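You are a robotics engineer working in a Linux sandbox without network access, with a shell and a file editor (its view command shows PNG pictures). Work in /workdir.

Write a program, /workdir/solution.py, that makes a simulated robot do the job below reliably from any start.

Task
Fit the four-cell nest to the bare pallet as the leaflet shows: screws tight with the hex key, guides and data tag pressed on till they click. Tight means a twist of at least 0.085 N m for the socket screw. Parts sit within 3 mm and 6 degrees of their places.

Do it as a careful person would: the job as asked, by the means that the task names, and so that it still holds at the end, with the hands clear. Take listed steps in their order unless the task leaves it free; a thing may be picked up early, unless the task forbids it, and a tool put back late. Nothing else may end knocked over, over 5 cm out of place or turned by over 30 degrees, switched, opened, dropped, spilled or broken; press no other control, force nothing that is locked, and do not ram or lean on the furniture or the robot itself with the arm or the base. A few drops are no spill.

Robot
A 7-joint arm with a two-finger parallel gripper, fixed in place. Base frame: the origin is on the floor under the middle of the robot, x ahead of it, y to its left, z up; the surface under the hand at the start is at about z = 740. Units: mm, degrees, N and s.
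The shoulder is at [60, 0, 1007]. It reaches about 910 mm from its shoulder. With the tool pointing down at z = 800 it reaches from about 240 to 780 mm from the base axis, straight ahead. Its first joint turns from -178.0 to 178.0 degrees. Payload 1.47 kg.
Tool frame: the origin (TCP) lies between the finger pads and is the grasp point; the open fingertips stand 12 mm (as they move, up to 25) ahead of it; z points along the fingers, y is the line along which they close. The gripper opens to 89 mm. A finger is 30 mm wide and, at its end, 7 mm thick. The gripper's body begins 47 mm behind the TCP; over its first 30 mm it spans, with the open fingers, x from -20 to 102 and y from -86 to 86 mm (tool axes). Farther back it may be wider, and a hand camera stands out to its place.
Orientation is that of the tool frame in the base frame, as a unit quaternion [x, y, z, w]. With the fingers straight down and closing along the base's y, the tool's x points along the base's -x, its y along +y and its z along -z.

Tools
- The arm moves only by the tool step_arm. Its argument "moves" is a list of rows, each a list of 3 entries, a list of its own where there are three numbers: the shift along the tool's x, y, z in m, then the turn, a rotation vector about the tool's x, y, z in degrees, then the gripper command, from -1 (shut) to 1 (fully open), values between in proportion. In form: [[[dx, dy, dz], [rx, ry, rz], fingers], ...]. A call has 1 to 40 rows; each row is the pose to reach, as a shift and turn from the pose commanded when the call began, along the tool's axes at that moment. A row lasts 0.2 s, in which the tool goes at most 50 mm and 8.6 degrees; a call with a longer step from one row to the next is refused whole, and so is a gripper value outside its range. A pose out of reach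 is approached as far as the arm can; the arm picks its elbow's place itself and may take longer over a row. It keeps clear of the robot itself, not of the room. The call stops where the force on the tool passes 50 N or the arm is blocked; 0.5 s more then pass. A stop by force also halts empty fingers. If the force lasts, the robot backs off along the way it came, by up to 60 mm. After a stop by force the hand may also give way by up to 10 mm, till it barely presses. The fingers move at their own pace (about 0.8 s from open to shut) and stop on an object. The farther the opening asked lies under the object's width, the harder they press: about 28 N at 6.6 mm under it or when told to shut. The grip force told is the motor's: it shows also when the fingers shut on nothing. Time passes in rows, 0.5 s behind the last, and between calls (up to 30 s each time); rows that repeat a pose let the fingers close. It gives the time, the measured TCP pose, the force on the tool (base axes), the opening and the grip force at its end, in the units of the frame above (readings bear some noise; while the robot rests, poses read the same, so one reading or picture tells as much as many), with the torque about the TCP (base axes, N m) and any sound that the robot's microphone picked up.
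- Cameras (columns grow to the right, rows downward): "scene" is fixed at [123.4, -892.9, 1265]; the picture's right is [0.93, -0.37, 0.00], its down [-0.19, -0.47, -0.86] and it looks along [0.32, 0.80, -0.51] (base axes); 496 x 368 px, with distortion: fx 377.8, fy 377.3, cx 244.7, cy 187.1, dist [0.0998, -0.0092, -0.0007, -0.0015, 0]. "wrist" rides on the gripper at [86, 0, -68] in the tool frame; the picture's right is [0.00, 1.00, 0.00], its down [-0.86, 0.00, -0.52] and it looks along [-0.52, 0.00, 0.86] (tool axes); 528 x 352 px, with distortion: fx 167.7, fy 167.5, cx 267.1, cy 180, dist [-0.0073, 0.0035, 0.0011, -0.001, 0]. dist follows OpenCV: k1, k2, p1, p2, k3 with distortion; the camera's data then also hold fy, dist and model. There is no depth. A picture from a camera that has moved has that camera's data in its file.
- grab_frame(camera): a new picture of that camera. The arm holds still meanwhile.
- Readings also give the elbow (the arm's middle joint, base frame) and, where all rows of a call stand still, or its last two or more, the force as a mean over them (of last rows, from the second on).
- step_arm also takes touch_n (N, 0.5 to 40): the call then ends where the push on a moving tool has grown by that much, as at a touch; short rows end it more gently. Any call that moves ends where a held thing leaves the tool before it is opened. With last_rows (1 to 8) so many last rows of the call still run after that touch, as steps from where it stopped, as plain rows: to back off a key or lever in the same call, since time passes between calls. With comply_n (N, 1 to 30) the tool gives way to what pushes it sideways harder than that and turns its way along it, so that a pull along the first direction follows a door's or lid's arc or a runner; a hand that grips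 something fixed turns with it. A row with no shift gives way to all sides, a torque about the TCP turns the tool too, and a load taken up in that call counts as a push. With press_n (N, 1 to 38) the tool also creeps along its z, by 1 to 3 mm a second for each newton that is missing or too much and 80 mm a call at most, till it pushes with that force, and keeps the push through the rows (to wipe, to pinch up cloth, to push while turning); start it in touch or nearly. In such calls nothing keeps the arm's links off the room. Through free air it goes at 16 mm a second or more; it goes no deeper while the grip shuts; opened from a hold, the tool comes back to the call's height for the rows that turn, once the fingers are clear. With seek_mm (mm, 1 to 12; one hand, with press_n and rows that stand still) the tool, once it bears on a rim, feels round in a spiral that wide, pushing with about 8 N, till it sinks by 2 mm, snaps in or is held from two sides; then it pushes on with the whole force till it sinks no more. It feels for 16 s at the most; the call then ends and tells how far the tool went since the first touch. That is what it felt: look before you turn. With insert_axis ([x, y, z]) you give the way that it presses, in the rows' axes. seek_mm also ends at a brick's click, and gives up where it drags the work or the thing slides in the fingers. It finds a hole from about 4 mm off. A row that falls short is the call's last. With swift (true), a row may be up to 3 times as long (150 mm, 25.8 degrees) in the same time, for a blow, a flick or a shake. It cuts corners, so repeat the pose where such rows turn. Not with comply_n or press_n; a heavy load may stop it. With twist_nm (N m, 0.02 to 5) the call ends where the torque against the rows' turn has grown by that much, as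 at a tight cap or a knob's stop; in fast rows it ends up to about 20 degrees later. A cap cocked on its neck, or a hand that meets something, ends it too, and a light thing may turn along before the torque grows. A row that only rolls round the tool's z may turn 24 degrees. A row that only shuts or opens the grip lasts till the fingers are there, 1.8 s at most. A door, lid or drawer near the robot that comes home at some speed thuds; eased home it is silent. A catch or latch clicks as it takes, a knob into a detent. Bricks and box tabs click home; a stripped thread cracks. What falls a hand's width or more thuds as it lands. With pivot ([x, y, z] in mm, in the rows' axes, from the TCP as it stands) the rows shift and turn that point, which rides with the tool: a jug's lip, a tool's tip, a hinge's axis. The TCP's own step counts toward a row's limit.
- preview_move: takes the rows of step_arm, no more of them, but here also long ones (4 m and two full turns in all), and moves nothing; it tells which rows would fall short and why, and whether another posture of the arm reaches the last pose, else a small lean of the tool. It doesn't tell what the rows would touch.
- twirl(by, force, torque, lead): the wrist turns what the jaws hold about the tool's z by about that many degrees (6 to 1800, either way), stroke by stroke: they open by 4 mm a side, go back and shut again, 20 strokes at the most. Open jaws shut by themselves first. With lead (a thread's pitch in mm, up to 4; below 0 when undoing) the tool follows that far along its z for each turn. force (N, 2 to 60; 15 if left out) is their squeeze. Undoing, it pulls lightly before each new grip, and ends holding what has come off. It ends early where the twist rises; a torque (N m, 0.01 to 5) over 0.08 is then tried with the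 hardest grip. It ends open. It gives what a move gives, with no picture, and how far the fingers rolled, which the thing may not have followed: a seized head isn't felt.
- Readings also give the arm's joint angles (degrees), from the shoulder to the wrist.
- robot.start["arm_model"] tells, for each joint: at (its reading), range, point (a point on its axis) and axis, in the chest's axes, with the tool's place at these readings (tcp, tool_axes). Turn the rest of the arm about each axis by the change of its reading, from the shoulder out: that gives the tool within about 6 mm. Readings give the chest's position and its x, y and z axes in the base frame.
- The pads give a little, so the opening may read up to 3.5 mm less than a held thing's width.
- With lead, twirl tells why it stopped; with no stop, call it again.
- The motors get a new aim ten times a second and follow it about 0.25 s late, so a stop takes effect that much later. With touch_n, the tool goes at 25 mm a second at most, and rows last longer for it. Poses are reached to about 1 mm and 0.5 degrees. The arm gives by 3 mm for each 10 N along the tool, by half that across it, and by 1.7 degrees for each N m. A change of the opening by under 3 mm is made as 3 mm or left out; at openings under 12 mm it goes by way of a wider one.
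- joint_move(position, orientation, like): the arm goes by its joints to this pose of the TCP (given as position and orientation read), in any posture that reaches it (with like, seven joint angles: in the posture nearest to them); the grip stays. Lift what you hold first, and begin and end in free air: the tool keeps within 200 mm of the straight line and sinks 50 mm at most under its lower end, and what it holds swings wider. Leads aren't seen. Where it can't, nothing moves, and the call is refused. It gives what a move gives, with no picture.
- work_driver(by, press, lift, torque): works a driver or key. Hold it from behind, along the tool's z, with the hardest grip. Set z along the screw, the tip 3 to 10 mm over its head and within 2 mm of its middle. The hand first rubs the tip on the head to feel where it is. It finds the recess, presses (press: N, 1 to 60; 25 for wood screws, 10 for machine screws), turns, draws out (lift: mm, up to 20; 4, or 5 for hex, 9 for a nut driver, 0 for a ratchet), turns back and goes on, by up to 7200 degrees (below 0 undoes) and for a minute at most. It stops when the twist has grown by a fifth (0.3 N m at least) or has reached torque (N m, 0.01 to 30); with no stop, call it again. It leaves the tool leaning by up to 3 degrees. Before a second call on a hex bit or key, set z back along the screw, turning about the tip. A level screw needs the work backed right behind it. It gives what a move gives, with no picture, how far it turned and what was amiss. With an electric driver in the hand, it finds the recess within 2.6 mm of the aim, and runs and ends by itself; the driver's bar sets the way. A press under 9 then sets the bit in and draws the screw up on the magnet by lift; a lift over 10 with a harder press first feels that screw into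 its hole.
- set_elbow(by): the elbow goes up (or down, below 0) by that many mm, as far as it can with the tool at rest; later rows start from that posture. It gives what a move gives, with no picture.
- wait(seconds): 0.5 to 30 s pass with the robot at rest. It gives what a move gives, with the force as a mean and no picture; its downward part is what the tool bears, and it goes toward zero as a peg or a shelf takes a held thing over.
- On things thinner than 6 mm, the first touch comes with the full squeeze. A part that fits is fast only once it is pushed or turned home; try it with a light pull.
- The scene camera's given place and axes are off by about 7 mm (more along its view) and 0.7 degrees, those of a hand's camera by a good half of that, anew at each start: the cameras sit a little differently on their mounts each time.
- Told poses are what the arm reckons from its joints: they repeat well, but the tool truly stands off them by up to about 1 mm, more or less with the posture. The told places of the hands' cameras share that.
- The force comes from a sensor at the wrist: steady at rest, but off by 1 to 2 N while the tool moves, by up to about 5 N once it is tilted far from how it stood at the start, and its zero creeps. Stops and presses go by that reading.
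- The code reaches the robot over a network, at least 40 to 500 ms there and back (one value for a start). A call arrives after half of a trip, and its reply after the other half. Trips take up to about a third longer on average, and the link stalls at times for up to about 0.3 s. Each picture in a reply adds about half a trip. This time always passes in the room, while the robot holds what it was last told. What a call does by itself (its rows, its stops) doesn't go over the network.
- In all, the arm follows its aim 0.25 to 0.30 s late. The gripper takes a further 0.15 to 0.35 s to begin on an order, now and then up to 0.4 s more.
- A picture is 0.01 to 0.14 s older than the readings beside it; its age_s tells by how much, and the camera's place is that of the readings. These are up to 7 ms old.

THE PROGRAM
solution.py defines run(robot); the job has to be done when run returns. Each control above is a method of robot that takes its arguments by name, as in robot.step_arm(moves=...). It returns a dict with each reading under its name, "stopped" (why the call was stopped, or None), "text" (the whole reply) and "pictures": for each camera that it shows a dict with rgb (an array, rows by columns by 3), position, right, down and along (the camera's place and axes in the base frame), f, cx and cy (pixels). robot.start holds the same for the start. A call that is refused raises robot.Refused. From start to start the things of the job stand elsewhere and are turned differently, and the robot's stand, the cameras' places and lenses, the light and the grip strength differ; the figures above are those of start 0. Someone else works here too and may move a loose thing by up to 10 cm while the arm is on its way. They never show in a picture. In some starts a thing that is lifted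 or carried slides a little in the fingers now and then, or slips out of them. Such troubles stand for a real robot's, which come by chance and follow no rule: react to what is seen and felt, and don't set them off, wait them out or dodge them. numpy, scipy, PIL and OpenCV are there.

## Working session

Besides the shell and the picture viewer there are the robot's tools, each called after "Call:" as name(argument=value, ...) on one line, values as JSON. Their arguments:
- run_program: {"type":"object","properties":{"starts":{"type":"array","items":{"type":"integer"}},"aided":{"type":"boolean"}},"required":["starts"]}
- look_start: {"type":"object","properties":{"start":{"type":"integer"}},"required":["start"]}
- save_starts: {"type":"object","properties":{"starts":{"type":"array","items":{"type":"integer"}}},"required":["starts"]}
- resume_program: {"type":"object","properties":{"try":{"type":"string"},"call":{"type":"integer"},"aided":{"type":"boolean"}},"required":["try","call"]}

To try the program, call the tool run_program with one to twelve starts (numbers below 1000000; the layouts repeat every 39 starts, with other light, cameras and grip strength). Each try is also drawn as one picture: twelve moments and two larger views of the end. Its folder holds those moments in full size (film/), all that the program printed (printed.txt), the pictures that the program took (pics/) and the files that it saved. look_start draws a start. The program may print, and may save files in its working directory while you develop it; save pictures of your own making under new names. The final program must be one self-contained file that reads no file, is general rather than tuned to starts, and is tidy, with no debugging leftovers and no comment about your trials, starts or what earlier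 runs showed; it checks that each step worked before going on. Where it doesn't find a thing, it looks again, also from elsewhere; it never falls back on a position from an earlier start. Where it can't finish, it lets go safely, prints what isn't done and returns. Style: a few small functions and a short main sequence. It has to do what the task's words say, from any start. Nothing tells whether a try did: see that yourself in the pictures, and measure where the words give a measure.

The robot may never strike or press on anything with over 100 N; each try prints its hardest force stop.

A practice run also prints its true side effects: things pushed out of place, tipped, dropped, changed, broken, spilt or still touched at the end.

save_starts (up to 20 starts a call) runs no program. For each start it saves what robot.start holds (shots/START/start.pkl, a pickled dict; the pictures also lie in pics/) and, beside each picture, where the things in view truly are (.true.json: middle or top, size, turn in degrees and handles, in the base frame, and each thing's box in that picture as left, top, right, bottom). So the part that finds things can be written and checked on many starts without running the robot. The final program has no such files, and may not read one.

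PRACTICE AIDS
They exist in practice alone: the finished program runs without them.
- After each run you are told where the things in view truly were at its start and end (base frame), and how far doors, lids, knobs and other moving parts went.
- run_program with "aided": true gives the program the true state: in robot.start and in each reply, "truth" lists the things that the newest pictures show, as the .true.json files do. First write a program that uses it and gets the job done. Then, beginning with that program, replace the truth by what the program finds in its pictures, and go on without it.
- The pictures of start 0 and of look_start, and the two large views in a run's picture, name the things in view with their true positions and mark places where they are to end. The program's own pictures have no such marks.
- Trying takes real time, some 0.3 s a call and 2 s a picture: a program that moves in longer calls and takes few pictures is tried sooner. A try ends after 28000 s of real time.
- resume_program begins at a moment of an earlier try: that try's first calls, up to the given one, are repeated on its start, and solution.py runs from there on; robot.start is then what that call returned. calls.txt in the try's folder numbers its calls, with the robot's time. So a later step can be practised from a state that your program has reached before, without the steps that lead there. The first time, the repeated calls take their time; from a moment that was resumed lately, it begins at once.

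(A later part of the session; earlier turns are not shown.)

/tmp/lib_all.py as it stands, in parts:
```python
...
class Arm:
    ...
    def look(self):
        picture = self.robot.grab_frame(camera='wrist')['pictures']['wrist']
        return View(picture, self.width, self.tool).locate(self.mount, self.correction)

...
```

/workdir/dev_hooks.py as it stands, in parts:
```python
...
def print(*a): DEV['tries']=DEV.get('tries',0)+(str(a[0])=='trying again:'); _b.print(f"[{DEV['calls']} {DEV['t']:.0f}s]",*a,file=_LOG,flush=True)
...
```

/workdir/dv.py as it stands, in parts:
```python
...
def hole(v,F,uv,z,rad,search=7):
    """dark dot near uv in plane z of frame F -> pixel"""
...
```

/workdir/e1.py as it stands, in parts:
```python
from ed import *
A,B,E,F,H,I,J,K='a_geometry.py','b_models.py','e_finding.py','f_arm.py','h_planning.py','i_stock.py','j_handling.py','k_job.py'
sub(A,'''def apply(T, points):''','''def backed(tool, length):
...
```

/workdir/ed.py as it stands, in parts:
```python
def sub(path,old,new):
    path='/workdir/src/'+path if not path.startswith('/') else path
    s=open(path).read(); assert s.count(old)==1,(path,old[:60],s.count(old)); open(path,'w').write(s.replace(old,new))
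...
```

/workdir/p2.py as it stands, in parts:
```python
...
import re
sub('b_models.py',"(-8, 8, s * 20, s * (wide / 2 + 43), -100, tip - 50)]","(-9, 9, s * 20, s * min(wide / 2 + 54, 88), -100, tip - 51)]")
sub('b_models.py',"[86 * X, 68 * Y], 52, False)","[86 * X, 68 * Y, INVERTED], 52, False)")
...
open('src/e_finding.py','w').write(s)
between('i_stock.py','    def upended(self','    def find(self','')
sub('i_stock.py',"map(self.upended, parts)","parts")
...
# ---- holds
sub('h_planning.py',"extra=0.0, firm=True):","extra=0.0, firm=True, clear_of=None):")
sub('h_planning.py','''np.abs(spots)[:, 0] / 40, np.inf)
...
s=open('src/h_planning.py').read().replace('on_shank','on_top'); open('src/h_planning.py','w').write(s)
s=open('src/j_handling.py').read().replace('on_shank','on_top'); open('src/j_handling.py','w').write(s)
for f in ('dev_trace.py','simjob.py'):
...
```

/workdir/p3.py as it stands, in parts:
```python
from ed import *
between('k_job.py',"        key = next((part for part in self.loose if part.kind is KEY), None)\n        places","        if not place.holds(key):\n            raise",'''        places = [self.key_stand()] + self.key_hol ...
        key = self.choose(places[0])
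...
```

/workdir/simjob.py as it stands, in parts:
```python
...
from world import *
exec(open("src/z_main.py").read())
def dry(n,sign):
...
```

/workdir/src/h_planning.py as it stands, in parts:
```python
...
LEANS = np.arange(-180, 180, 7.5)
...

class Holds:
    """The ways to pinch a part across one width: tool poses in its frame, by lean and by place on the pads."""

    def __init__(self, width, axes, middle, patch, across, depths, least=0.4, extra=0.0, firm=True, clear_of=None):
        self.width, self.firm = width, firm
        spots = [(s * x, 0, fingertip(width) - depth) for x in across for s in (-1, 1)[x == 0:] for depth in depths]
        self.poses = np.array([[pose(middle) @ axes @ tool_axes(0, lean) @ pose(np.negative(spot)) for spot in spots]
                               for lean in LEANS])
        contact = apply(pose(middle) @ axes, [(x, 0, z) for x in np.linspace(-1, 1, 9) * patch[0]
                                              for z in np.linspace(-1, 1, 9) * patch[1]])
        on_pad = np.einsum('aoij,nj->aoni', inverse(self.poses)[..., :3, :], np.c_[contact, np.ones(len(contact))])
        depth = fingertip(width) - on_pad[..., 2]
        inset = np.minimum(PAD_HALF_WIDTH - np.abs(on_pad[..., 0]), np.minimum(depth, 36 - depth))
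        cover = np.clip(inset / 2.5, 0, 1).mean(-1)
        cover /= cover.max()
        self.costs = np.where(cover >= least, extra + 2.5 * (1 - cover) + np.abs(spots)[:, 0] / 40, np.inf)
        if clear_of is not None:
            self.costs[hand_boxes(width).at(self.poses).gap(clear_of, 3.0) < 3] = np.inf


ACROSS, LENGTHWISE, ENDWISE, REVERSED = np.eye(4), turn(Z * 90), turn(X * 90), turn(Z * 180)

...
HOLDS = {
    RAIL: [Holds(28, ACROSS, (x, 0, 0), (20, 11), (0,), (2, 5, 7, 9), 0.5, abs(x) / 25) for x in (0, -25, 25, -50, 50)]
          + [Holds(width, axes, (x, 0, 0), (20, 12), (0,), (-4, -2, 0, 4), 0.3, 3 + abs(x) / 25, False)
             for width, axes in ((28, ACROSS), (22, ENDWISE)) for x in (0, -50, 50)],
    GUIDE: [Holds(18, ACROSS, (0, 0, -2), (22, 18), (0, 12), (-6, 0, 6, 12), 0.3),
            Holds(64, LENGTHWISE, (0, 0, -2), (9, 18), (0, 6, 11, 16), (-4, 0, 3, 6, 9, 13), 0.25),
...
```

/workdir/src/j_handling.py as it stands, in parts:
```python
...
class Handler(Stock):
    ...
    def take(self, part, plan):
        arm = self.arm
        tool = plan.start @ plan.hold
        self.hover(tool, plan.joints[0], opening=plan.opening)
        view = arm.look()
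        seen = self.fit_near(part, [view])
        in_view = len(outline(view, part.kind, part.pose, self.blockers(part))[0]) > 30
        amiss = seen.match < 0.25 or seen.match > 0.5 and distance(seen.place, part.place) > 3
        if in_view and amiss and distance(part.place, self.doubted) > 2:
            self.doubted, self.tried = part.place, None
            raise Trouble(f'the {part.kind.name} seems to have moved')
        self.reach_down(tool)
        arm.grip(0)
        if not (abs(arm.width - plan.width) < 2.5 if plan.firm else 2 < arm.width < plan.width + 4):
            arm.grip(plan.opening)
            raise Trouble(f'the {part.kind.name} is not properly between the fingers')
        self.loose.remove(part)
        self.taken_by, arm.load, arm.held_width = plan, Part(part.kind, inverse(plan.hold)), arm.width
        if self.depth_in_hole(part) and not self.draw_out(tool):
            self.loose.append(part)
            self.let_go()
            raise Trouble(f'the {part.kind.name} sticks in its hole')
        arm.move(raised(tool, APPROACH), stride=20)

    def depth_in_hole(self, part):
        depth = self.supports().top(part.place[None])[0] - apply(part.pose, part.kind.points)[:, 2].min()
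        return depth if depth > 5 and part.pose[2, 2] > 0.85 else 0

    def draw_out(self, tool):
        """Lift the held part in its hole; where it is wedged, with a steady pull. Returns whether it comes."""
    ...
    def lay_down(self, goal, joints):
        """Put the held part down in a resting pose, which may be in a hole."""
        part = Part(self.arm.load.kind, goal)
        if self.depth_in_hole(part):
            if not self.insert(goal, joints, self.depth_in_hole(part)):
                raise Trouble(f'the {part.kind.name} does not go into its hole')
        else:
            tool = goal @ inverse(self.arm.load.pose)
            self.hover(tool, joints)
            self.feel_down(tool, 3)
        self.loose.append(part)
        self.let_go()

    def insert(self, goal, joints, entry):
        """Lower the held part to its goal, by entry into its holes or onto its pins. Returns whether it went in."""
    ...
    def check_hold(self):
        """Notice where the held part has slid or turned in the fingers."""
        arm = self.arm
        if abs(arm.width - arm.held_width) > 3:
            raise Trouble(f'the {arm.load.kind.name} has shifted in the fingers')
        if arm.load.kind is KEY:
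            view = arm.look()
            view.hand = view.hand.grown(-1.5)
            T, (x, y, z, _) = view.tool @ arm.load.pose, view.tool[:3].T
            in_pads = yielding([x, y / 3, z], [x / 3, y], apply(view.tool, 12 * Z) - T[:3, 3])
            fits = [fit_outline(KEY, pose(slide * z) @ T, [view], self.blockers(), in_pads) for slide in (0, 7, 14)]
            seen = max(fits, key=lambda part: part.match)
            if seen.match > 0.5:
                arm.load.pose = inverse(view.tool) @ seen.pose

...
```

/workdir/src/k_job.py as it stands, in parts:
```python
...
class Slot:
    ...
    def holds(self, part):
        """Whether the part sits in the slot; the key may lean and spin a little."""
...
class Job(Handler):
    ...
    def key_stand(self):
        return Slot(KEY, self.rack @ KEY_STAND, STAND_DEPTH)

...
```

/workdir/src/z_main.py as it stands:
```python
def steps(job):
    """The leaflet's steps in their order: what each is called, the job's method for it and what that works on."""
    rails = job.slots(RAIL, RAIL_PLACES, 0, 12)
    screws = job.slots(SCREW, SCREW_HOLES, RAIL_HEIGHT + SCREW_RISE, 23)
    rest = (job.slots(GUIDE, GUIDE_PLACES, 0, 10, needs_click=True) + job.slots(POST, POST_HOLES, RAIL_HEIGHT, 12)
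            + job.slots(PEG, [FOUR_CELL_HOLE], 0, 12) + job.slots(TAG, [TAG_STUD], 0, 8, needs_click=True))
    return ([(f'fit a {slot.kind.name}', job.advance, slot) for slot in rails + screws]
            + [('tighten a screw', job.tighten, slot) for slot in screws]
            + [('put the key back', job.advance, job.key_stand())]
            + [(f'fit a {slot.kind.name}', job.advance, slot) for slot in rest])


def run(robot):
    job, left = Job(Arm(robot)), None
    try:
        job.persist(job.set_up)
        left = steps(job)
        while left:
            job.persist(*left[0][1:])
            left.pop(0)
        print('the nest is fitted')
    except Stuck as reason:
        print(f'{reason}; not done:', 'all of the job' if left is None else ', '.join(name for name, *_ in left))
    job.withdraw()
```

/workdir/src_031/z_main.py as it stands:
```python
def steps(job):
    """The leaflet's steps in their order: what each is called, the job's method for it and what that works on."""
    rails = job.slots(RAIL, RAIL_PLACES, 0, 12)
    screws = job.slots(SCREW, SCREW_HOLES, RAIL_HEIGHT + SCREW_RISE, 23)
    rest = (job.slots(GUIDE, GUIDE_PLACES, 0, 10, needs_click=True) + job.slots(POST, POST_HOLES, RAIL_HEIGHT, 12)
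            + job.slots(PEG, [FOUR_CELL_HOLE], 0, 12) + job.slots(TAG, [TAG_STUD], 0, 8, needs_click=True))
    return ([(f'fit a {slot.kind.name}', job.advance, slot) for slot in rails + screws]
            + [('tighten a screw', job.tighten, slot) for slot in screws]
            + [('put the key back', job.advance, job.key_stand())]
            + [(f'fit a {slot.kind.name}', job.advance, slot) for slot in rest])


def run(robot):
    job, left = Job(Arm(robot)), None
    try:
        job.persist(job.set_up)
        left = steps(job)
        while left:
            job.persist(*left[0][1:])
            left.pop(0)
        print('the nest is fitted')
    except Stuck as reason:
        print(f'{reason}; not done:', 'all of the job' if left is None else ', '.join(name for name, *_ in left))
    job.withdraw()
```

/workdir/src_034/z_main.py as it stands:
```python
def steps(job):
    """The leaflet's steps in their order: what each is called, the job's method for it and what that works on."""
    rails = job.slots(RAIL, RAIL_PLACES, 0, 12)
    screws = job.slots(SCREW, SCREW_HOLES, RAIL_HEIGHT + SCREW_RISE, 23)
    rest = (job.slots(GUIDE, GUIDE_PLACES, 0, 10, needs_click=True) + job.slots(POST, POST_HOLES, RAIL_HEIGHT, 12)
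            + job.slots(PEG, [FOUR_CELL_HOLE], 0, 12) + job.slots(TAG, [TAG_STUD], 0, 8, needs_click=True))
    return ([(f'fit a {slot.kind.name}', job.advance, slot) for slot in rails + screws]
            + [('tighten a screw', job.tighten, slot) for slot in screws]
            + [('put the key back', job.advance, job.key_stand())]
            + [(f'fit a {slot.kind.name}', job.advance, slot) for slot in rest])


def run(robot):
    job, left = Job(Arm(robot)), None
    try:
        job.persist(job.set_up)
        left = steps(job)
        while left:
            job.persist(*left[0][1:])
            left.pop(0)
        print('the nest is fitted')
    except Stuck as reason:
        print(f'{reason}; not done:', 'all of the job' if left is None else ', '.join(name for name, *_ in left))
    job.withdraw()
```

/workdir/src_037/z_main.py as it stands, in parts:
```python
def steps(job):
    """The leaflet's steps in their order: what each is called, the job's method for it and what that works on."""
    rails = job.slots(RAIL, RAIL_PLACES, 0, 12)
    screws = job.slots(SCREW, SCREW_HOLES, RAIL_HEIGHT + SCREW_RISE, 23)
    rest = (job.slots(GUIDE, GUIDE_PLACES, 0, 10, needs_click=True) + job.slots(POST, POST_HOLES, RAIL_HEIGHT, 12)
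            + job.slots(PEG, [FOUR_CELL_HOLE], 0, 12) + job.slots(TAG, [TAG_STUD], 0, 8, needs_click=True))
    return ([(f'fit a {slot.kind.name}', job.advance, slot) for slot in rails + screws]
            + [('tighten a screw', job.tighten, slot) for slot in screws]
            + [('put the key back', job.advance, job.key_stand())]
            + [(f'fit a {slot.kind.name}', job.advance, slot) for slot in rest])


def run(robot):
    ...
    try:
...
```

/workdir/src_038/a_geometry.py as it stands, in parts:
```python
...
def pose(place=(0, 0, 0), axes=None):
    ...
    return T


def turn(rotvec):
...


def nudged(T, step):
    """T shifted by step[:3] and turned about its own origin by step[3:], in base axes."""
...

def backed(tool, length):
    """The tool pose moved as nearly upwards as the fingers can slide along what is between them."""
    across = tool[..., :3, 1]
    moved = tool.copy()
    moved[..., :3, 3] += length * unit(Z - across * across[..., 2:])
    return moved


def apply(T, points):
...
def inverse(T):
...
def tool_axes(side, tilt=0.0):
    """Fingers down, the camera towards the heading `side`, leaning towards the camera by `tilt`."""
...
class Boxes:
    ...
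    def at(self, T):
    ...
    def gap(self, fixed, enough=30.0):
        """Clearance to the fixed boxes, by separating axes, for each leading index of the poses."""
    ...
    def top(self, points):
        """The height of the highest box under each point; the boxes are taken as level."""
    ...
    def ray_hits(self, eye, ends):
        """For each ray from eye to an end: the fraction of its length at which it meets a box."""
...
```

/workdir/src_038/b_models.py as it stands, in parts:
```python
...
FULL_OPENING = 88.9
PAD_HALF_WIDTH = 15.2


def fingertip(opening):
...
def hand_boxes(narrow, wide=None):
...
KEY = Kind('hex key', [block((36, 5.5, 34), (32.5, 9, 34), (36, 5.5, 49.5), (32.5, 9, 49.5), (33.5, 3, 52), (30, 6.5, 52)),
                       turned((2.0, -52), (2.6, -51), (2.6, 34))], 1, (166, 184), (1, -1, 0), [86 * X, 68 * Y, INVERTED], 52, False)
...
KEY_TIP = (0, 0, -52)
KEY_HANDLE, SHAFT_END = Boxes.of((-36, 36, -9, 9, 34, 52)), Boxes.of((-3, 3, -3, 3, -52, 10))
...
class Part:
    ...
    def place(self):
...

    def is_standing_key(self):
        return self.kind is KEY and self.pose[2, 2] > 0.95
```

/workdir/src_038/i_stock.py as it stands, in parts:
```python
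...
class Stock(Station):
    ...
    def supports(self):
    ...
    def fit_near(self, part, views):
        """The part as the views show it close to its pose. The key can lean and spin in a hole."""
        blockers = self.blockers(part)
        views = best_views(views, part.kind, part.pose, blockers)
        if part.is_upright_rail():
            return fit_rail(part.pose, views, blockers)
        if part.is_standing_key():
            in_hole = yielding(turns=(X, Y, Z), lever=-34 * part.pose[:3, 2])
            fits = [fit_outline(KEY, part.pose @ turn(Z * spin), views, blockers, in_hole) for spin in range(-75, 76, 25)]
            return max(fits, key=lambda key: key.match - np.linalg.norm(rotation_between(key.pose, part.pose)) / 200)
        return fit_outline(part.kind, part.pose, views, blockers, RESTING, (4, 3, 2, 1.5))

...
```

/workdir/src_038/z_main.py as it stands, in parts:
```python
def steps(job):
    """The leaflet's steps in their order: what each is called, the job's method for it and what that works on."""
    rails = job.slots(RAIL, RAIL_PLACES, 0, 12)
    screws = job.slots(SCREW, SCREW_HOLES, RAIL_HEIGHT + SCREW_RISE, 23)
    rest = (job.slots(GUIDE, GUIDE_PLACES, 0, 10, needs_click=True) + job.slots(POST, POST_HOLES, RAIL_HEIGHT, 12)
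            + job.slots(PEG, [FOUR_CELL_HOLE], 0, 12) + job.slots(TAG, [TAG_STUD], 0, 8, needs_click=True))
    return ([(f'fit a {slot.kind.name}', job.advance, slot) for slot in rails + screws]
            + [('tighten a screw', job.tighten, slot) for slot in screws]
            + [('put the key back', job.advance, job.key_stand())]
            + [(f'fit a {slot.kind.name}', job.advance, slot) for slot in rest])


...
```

View /workdir/v/a.png

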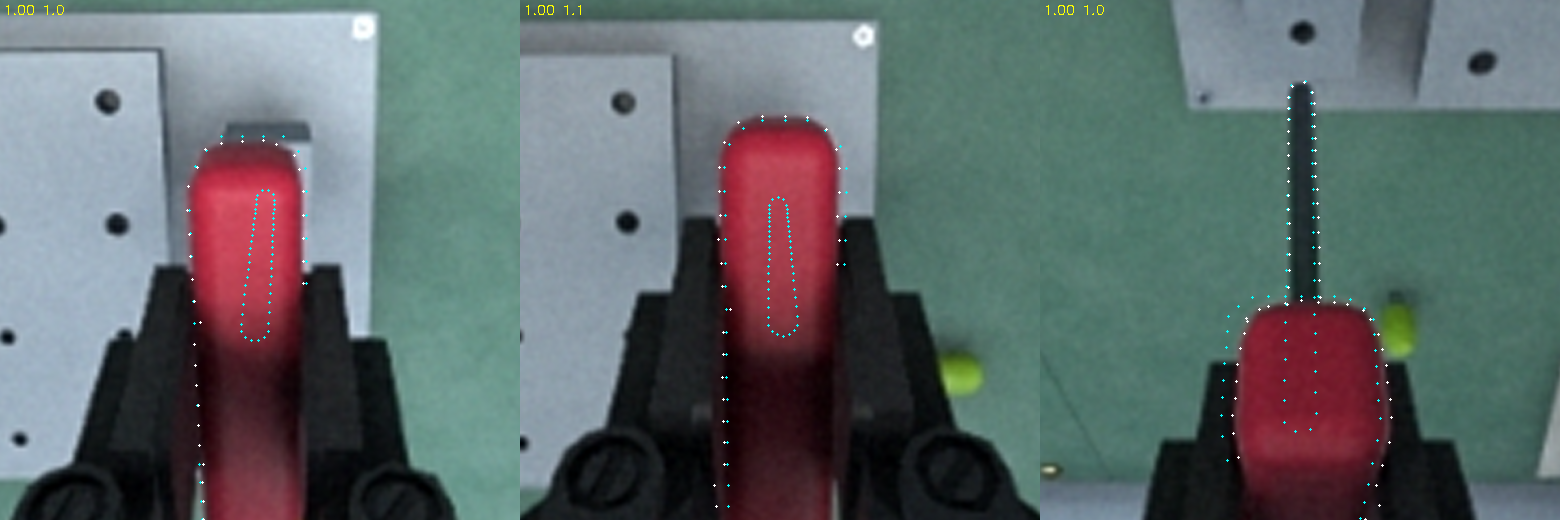

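```bash
cd /workdir; python3 - <<'E'
import sys; sys.path.insert(0,'/workdir')
from ed import *
sub('a_geometry.py','''def backed(tool, length):''','''def set_upright(T, pivot):
    """T, which leans a little, turned about a point on its z axis so that this points up."""
    return nudged(T @ pose(pivot * Z), np.r_[0, 0, 0, np.degrees(np.cross(T[:3, 2], Z))]) @ pose(-pivot * Z)


def backed(tool, length):''')
sub('a_geometry.py','''PAD_HALF_WIDTH = 15.2
''','''PAD_HALF_WIDTH = 15.2
HAND_CAMERA = np.array([86.0, 0, -68])
''')
sub('b_models.py','''    def is_standing_key(self):
        return self.kind is KEY and self.pose[2, 2] > 0.95
''','''    def is_standing_key(self):
        return self.kind is KEY and self.pose[2, 2] > 0.95

    def depth_in_hole(self, supports):
        depth = supports.top(self.place[None])[0] - apply(self.pose, self.kind.points)[:, 2].min()
        return depth if depth > 5 and self.pose[2, 2] > 0.85 else 0

    def pivot(self, supports):
        """Where on its axis it leans about when it stands in a hole."""
        return self.kind.points[:, 2].min() + self.depth_in_hole(supports) / 2
''')
sub('h_planning.py','''class Holds:
''','''def hides_shaft(holds):
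    """Whether the key's handle hides the end of its shaft from the camera, for tool poses in its frame."""
    eyes = holds[..., :3, :3] @ HAND_CAMERA + holds[..., :3, 3]
    return KEY_HANDLE.ray_hits(KEY_TIP + 10 * Z, eyes.reshape(-1, 3)).reshape(eyes.shape[:-1]) < 1


class Holds:
''')
sub('h_planning.py','''            self.costs[hand_boxes(width).at(self.poses).gap(clear_of, 3.0) < 3] = np.inf
''','''            self.costs[hand_boxes(width).at(self.poses).gap(clear_of, 3.0) < 3] = np.inf
        if clear_of is SHAFT_END:
            self.costs += 1.5 * hides_shaft(self.poses)
''')
sub('i_stock.py',"lever=-34 * part.pose[:3, 2])","lever=part.pivot(self.supports()) * part.pose[:3, 2])")
sub('j_handling.py','''    def depth_in_hole(self, part):
        depth = self.supports().top(part.place[None])[0] - apply(part.pose, part.kind.points)[:, 2].min()
        return depth if depth > 5 and part.pose[2, 2] > 0.85 else 0

''','')
sub('j_handling.py','if self.depth_in_hole(part) and not','if part.depth_in_hole(self.supports()) and not')
sub('j_handling.py','''        if self.depth_in_hole(part):
            if not self.insert(goal, joints, self.depth_in_hole(part)):
''','''        depth = part.depth_in_hole(self.supports())
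        if depth:
            part.pose = set_upright(goal, part.pivot(self.supports()))
            if not self.insert(part.pose, joints, depth):
''')
sub('j_handling.py',"        if arm.load.kind is KEY:\n            view = arm.look()","        if arm.load.kind is KEY and not hides_shaft(inverse(arm.load.pose)):\n            view = arm.look()")
sub('k_job.py','''            + [(f'fit a {slot.kind.name}', job.advance, slot) for slot in rest])''','''            + [(f'fit a {slot.kind.name}', job.advance, slot) for slot in rest]
            + [('see that the key is in its stand', job.advance, job.key_stand())])''')
E
grep -n "depth_in_hole" src/*.py *.py | grep -v solution; python3 - <<'E'
from lib import *
for h in HOLDS[KEY][:3]:
    print(LEANS[np.isfinite(h.costs[:,1])&~hides_shaft(h.poses)[:,1]])
for lean in (0*X,2*Y,-2*Y):
  for slide in (-6,0,9):
    print(hides_shaft(pose((0, 0, KEY_TIP[2] + 98+slide)) @ tool_axes(0) @ turn(lean)),end=' ')
E
```

```text
src/j_handling.py:64:        if self.depth_in_hole(part) and not self.draw_out(tool):
src/j_handling.py:70:    def depth_in_hole(self, part):
src/j_handling.py:95:        if self.depth_in_hole(part):
src/j_handling.py:96:            if not self.insert(goal, joints, self.depth_in_hole(part)):
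p1.py:179:''','''        if self.depth_in_hole(part) and not self.draw_out(tool):
p1.py:185:    def depth_in_hole(self, part):
p1.py:203:        if self.depth_in_hole(part):
p1.py:204:            if not self.insert(goal, joints, self.depth_in_hole(part)):Traceback (most recent call last):
  File "<stdin>", line 9, in <module>
  File "/workdir/ed.py", line 3, in sub
    s=open(path).read(); assert s.count(old)==1,(path,old[:60],s.count(old)); open(path,'w').write(s.replace(old,new))
                                ^^^^^^^^^^^^^^^
AssertionError: ('/workdir/src/a_geometry.py', 'PAD_HALF_WIDTH = 15.2\n', 0)
Traceback (most recent call last):
  File "<stdin>", line 3, in <module>
NameError: name 'hides_shaft' is not defined
```

```bash
cd /workdir; rm -f p1.py; grep -ln "^PAD_HALF_WIDTH" src/*.py; python3 - <<'E'
import sys; sys.path.insert(0,'/workdir')
from ed import *
sub('b_models.py','''PAD_HALF_WIDTH = 15.2
''','''PAD_HALF_WIDTH = 15.2
HAND_CAMERA = np.array([86.0, 0, -68])
''')
sub('b_models.py','''    def is_standing_key(self):
        return self.kind is KEY and self.pose[2, 2] > 0.95
''','''    def is_standing_key(self):
        return self.kind is KEY and self.pose[2, 2] > 0.95

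    def depth_in_hole(self, supports):
        depth = supports.top(self.place[None])[0] - apply(self.pose, self.kind.points)[:, 2].min()
        return depth if depth > 5 and self.pose[2, 2] > 0.85 else 0

    def pivot(self, supports):
        """Where on its axis it leans about when it stands in a hole."""
        return self.kind.points[:, 2].min() + self.depth_in_hole(supports) / 2
''')
sub('h_planning.py','''class Holds:
''','''def hides_shaft(holds):
    """Whether the key's handle hides the end of its shaft from the camera, for tool poses in its frame."""
    eyes = holds[..., :3, :3] @ HAND_CAMERA + holds[..., :3, 3]
    return KEY_HANDLE.ray_hits(KEY_TIP + 6 * Z, eyes.reshape(-1, 3)).reshape(eyes.shape[:-1]) < 1


class Holds:
''')
sub('h_planning.py','''            self.costs[hand_boxes(width).at(self.poses).gap(clear_of, 3.0) < 3] = np.inf
''','''            self.costs[hand_boxes(width).at(self.poses).gap(clear_of, 3.0) < 3] = np.inf
        if clear_of is SHAFT_END:
            self.costs += 1.5 * hides_shaft(self.poses)
''')
sub('i_stock.py',"lever=-34 * part.pose[:3, 2])","lever=part.pivot(self.supports()) * part.pose[:3, 2])")
sub('j_handling.py','''    def depth_in_hole(self, part):
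        depth = self.supports().top(part.place[None])[0] - apply(part.pose, part.kind.points)[:, 2].min()
        return depth if depth > 5 and part.pose[2, 2] > 0.85 else 0

''','')
sub('j_handling.py','if self.depth_in_hole(part) and not','if part.depth_in_hole(self.supports()) and not')
sub('j_handling.py','''        if self.depth_in_hole(part):
            if not self.insert(goal, joints, self.depth_in_hole(part)):
''','''        depth = part.depth_in_hole(self.supports())
        if depth:
            part.pose = set_upright(goal, part.pivot(self.supports()))
            if not self.insert(part.pose, joints, depth):
''')
sub('j_handling.py',"        if arm.load.kind is KEY:\n            view = arm.look()","        if arm.load.kind is KEY and not hides_shaft(inverse(arm.load.pose)):\n            view = arm.look()")
sub('k_job.py','''            + [(f'fit a {slot.kind.name}', job.advance, slot) for slot in rest])''','''            + [(f'fit a {slot.kind.name}', job.advance, slot) for slot in rest]
            + [('see that the key is in its stand', job.advance, job.key_stand())])''')
E
grep -n "depth_in_hole" src/*.py *.py | grep -v solution; python3 - <<'E'
from lib import *
for h in HOLDS[KEY][:3]:
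    print(LEANS[np.isfinite(h.costs[:,1])&~hides_shaft(h.poses)[:,1]])
for lean in (0*X,3*Y,-3*Y):
  for slide in (-6,0,9):
    print(hides_shaft(pose((0, 0, KEY_TIP[2] + 98+slide)) @ tool_axes(0) @ turn(lean)),end=' ')
E
```

```text
src/b_models.py
src/b_models.py:143:    def depth_in_hole(self, supports):
src/b_models.py:149:        return self.kind.points[:, 2].min() + self.depth_in_hole(supports) / 2
src/j_handling.py:64:        if part.depth_in_hole(self.supports()) and not self.draw_out(tool):
src/j_handling.py:91:        depth = part.depth_in_hole(self.supports())
[-150.  -142.5 -135.  -127.5 -120.  -112.5 -105.   -97.5  -90.     0.     7.5   15.    22.5   30.    37.5   45.    52.5   60.    67.5   75.    82.5   90.    97.5  105.
  112.5  120.   127.5  135.   142.5  150. ]
[-150.  -142.5 -135.  -127.5 -120.  -112.5 -105.   -97.5  -90.     0.     7.5   15.    22.5   30.    37.5   45.    52.5   60.    67.5   75.    82.5   90.    97.5  105.
  112.5  120.   127.5  135.   142.5  150. ]
[-150.  -142.5 -135.  -127.5 -120.  -112.5 -105.   -97.5  -90.   -82.5  -75.   -67.5  -60.   -30.   -22.5  -15.    -7.5    0.     7.5   15.    22.5   30.    37.5   45.
   52.5   60.    67.5   75.    82.5   90.    97.5  105.   112.5  120.   127.5  135.   142.5  150. ]
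False False False False False False False False False Traceback (most recent call last):
  File "<stdin>", line 49, in <module>
  File "/workdir/ed.py", line 3, in sub
    s=open(path).read(); assert s.count(old)==1,(path,old[:60],s.count(old)); open(path,'w').write(s.replace(old,new))
                                ^^^^^^^^^^^^^^^
AssertionError: ('/workdir/src/k_job.py', "            + [(f'fit a {slot.kind.name}', job.advance, slot", 0)
```

```bash
cd /workdir; python3 - <<'E'
import sys; sys.path.insert(0,'/workdir')
from ed import *
sub('z_main.py','''            + [(f'fit a {slot.kind.name}', job.advance, slot) for slot in rest])''','''            + [(f'fit a {slot.kind.name}', job.advance, slot) for slot in rest]
            + [('see that the key is in its stand', job.advance, job.key_stand())])''')
E
grep -n "depth_in_hole\|nooks" world.py simjob.py; timeout 500 python3 simjob.py "[12,34]" "[0]" 2>&1 | tail -12 | cut -c1-200; ./build.sh dev_trace.py exp_full.py
```

```text
    if step(*arguments):
       ~~~~^^^^^^^^^^^^
  File "/tmp/lib_all.py", line 2081, in advance
    self.rearrange(part, slot)
    ~~~~~~~~~~~~~~^^^^^^^^^^^^
  File "/tmp/lib_all.py", line 2047, in rearrange
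    return self.shove(part, push)
           ~~~~~~~~~~^^^^^^^^^^^^
  File "/workdir/simjob.py", line 18, in shove
    way=(pu.end[:3,3]-pu.start[:3,3]); log.append(f"PUSH:{p.kind.name[-5:]}{uv(st,p.place)[:2].astype(int).tolist()}{(way@st.pallet[:3,:3])[:2].round().astype(int).tolist()}{'s' if pu.on_top else ''}"
                                                                                                                                                                                     ^^^^^^^^^
AttributeError: 'Push' object has no attribute 'on_top'
2324 solution.py
```

```bash
cd /workdir; sed -i 's/pu.on_top/pu.on_shank/' simjob.py; timeout 500 python3 simjob.py "[12,34,33]" "[0]" 2>&1 | tail -12 | cut -c1-300
```

```text
12 0 31 PUSH:screw[235, -46][0, -123] keyfrom[390, 30]c0.0 stage:guide[74, -177]w64c3 stage:guide[-54, -182]w64c4 4
34 0 31 stage:screw[161, 144]w35c9 stage:screw[310, 113]w10c2 KEYMOVE keyfrom[290, -35]c0.0 KEYMOVE stage:guide[173, -198]w64c3 stage: post[461, -58]w22c13 7
33 0 64 stage:screw[258, 210]w35c9 stage:screw[92, -216]w10c1 stage:screw[161, -178]w10c1 keyfrom[390, 30]c0.0 stage:guide[260, -212]w64c1 stage:guide[91, -162]w64c1 PUSH:g peg[372, -22][14, 6] stage:g peg[383, -17]w20c2 8
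```

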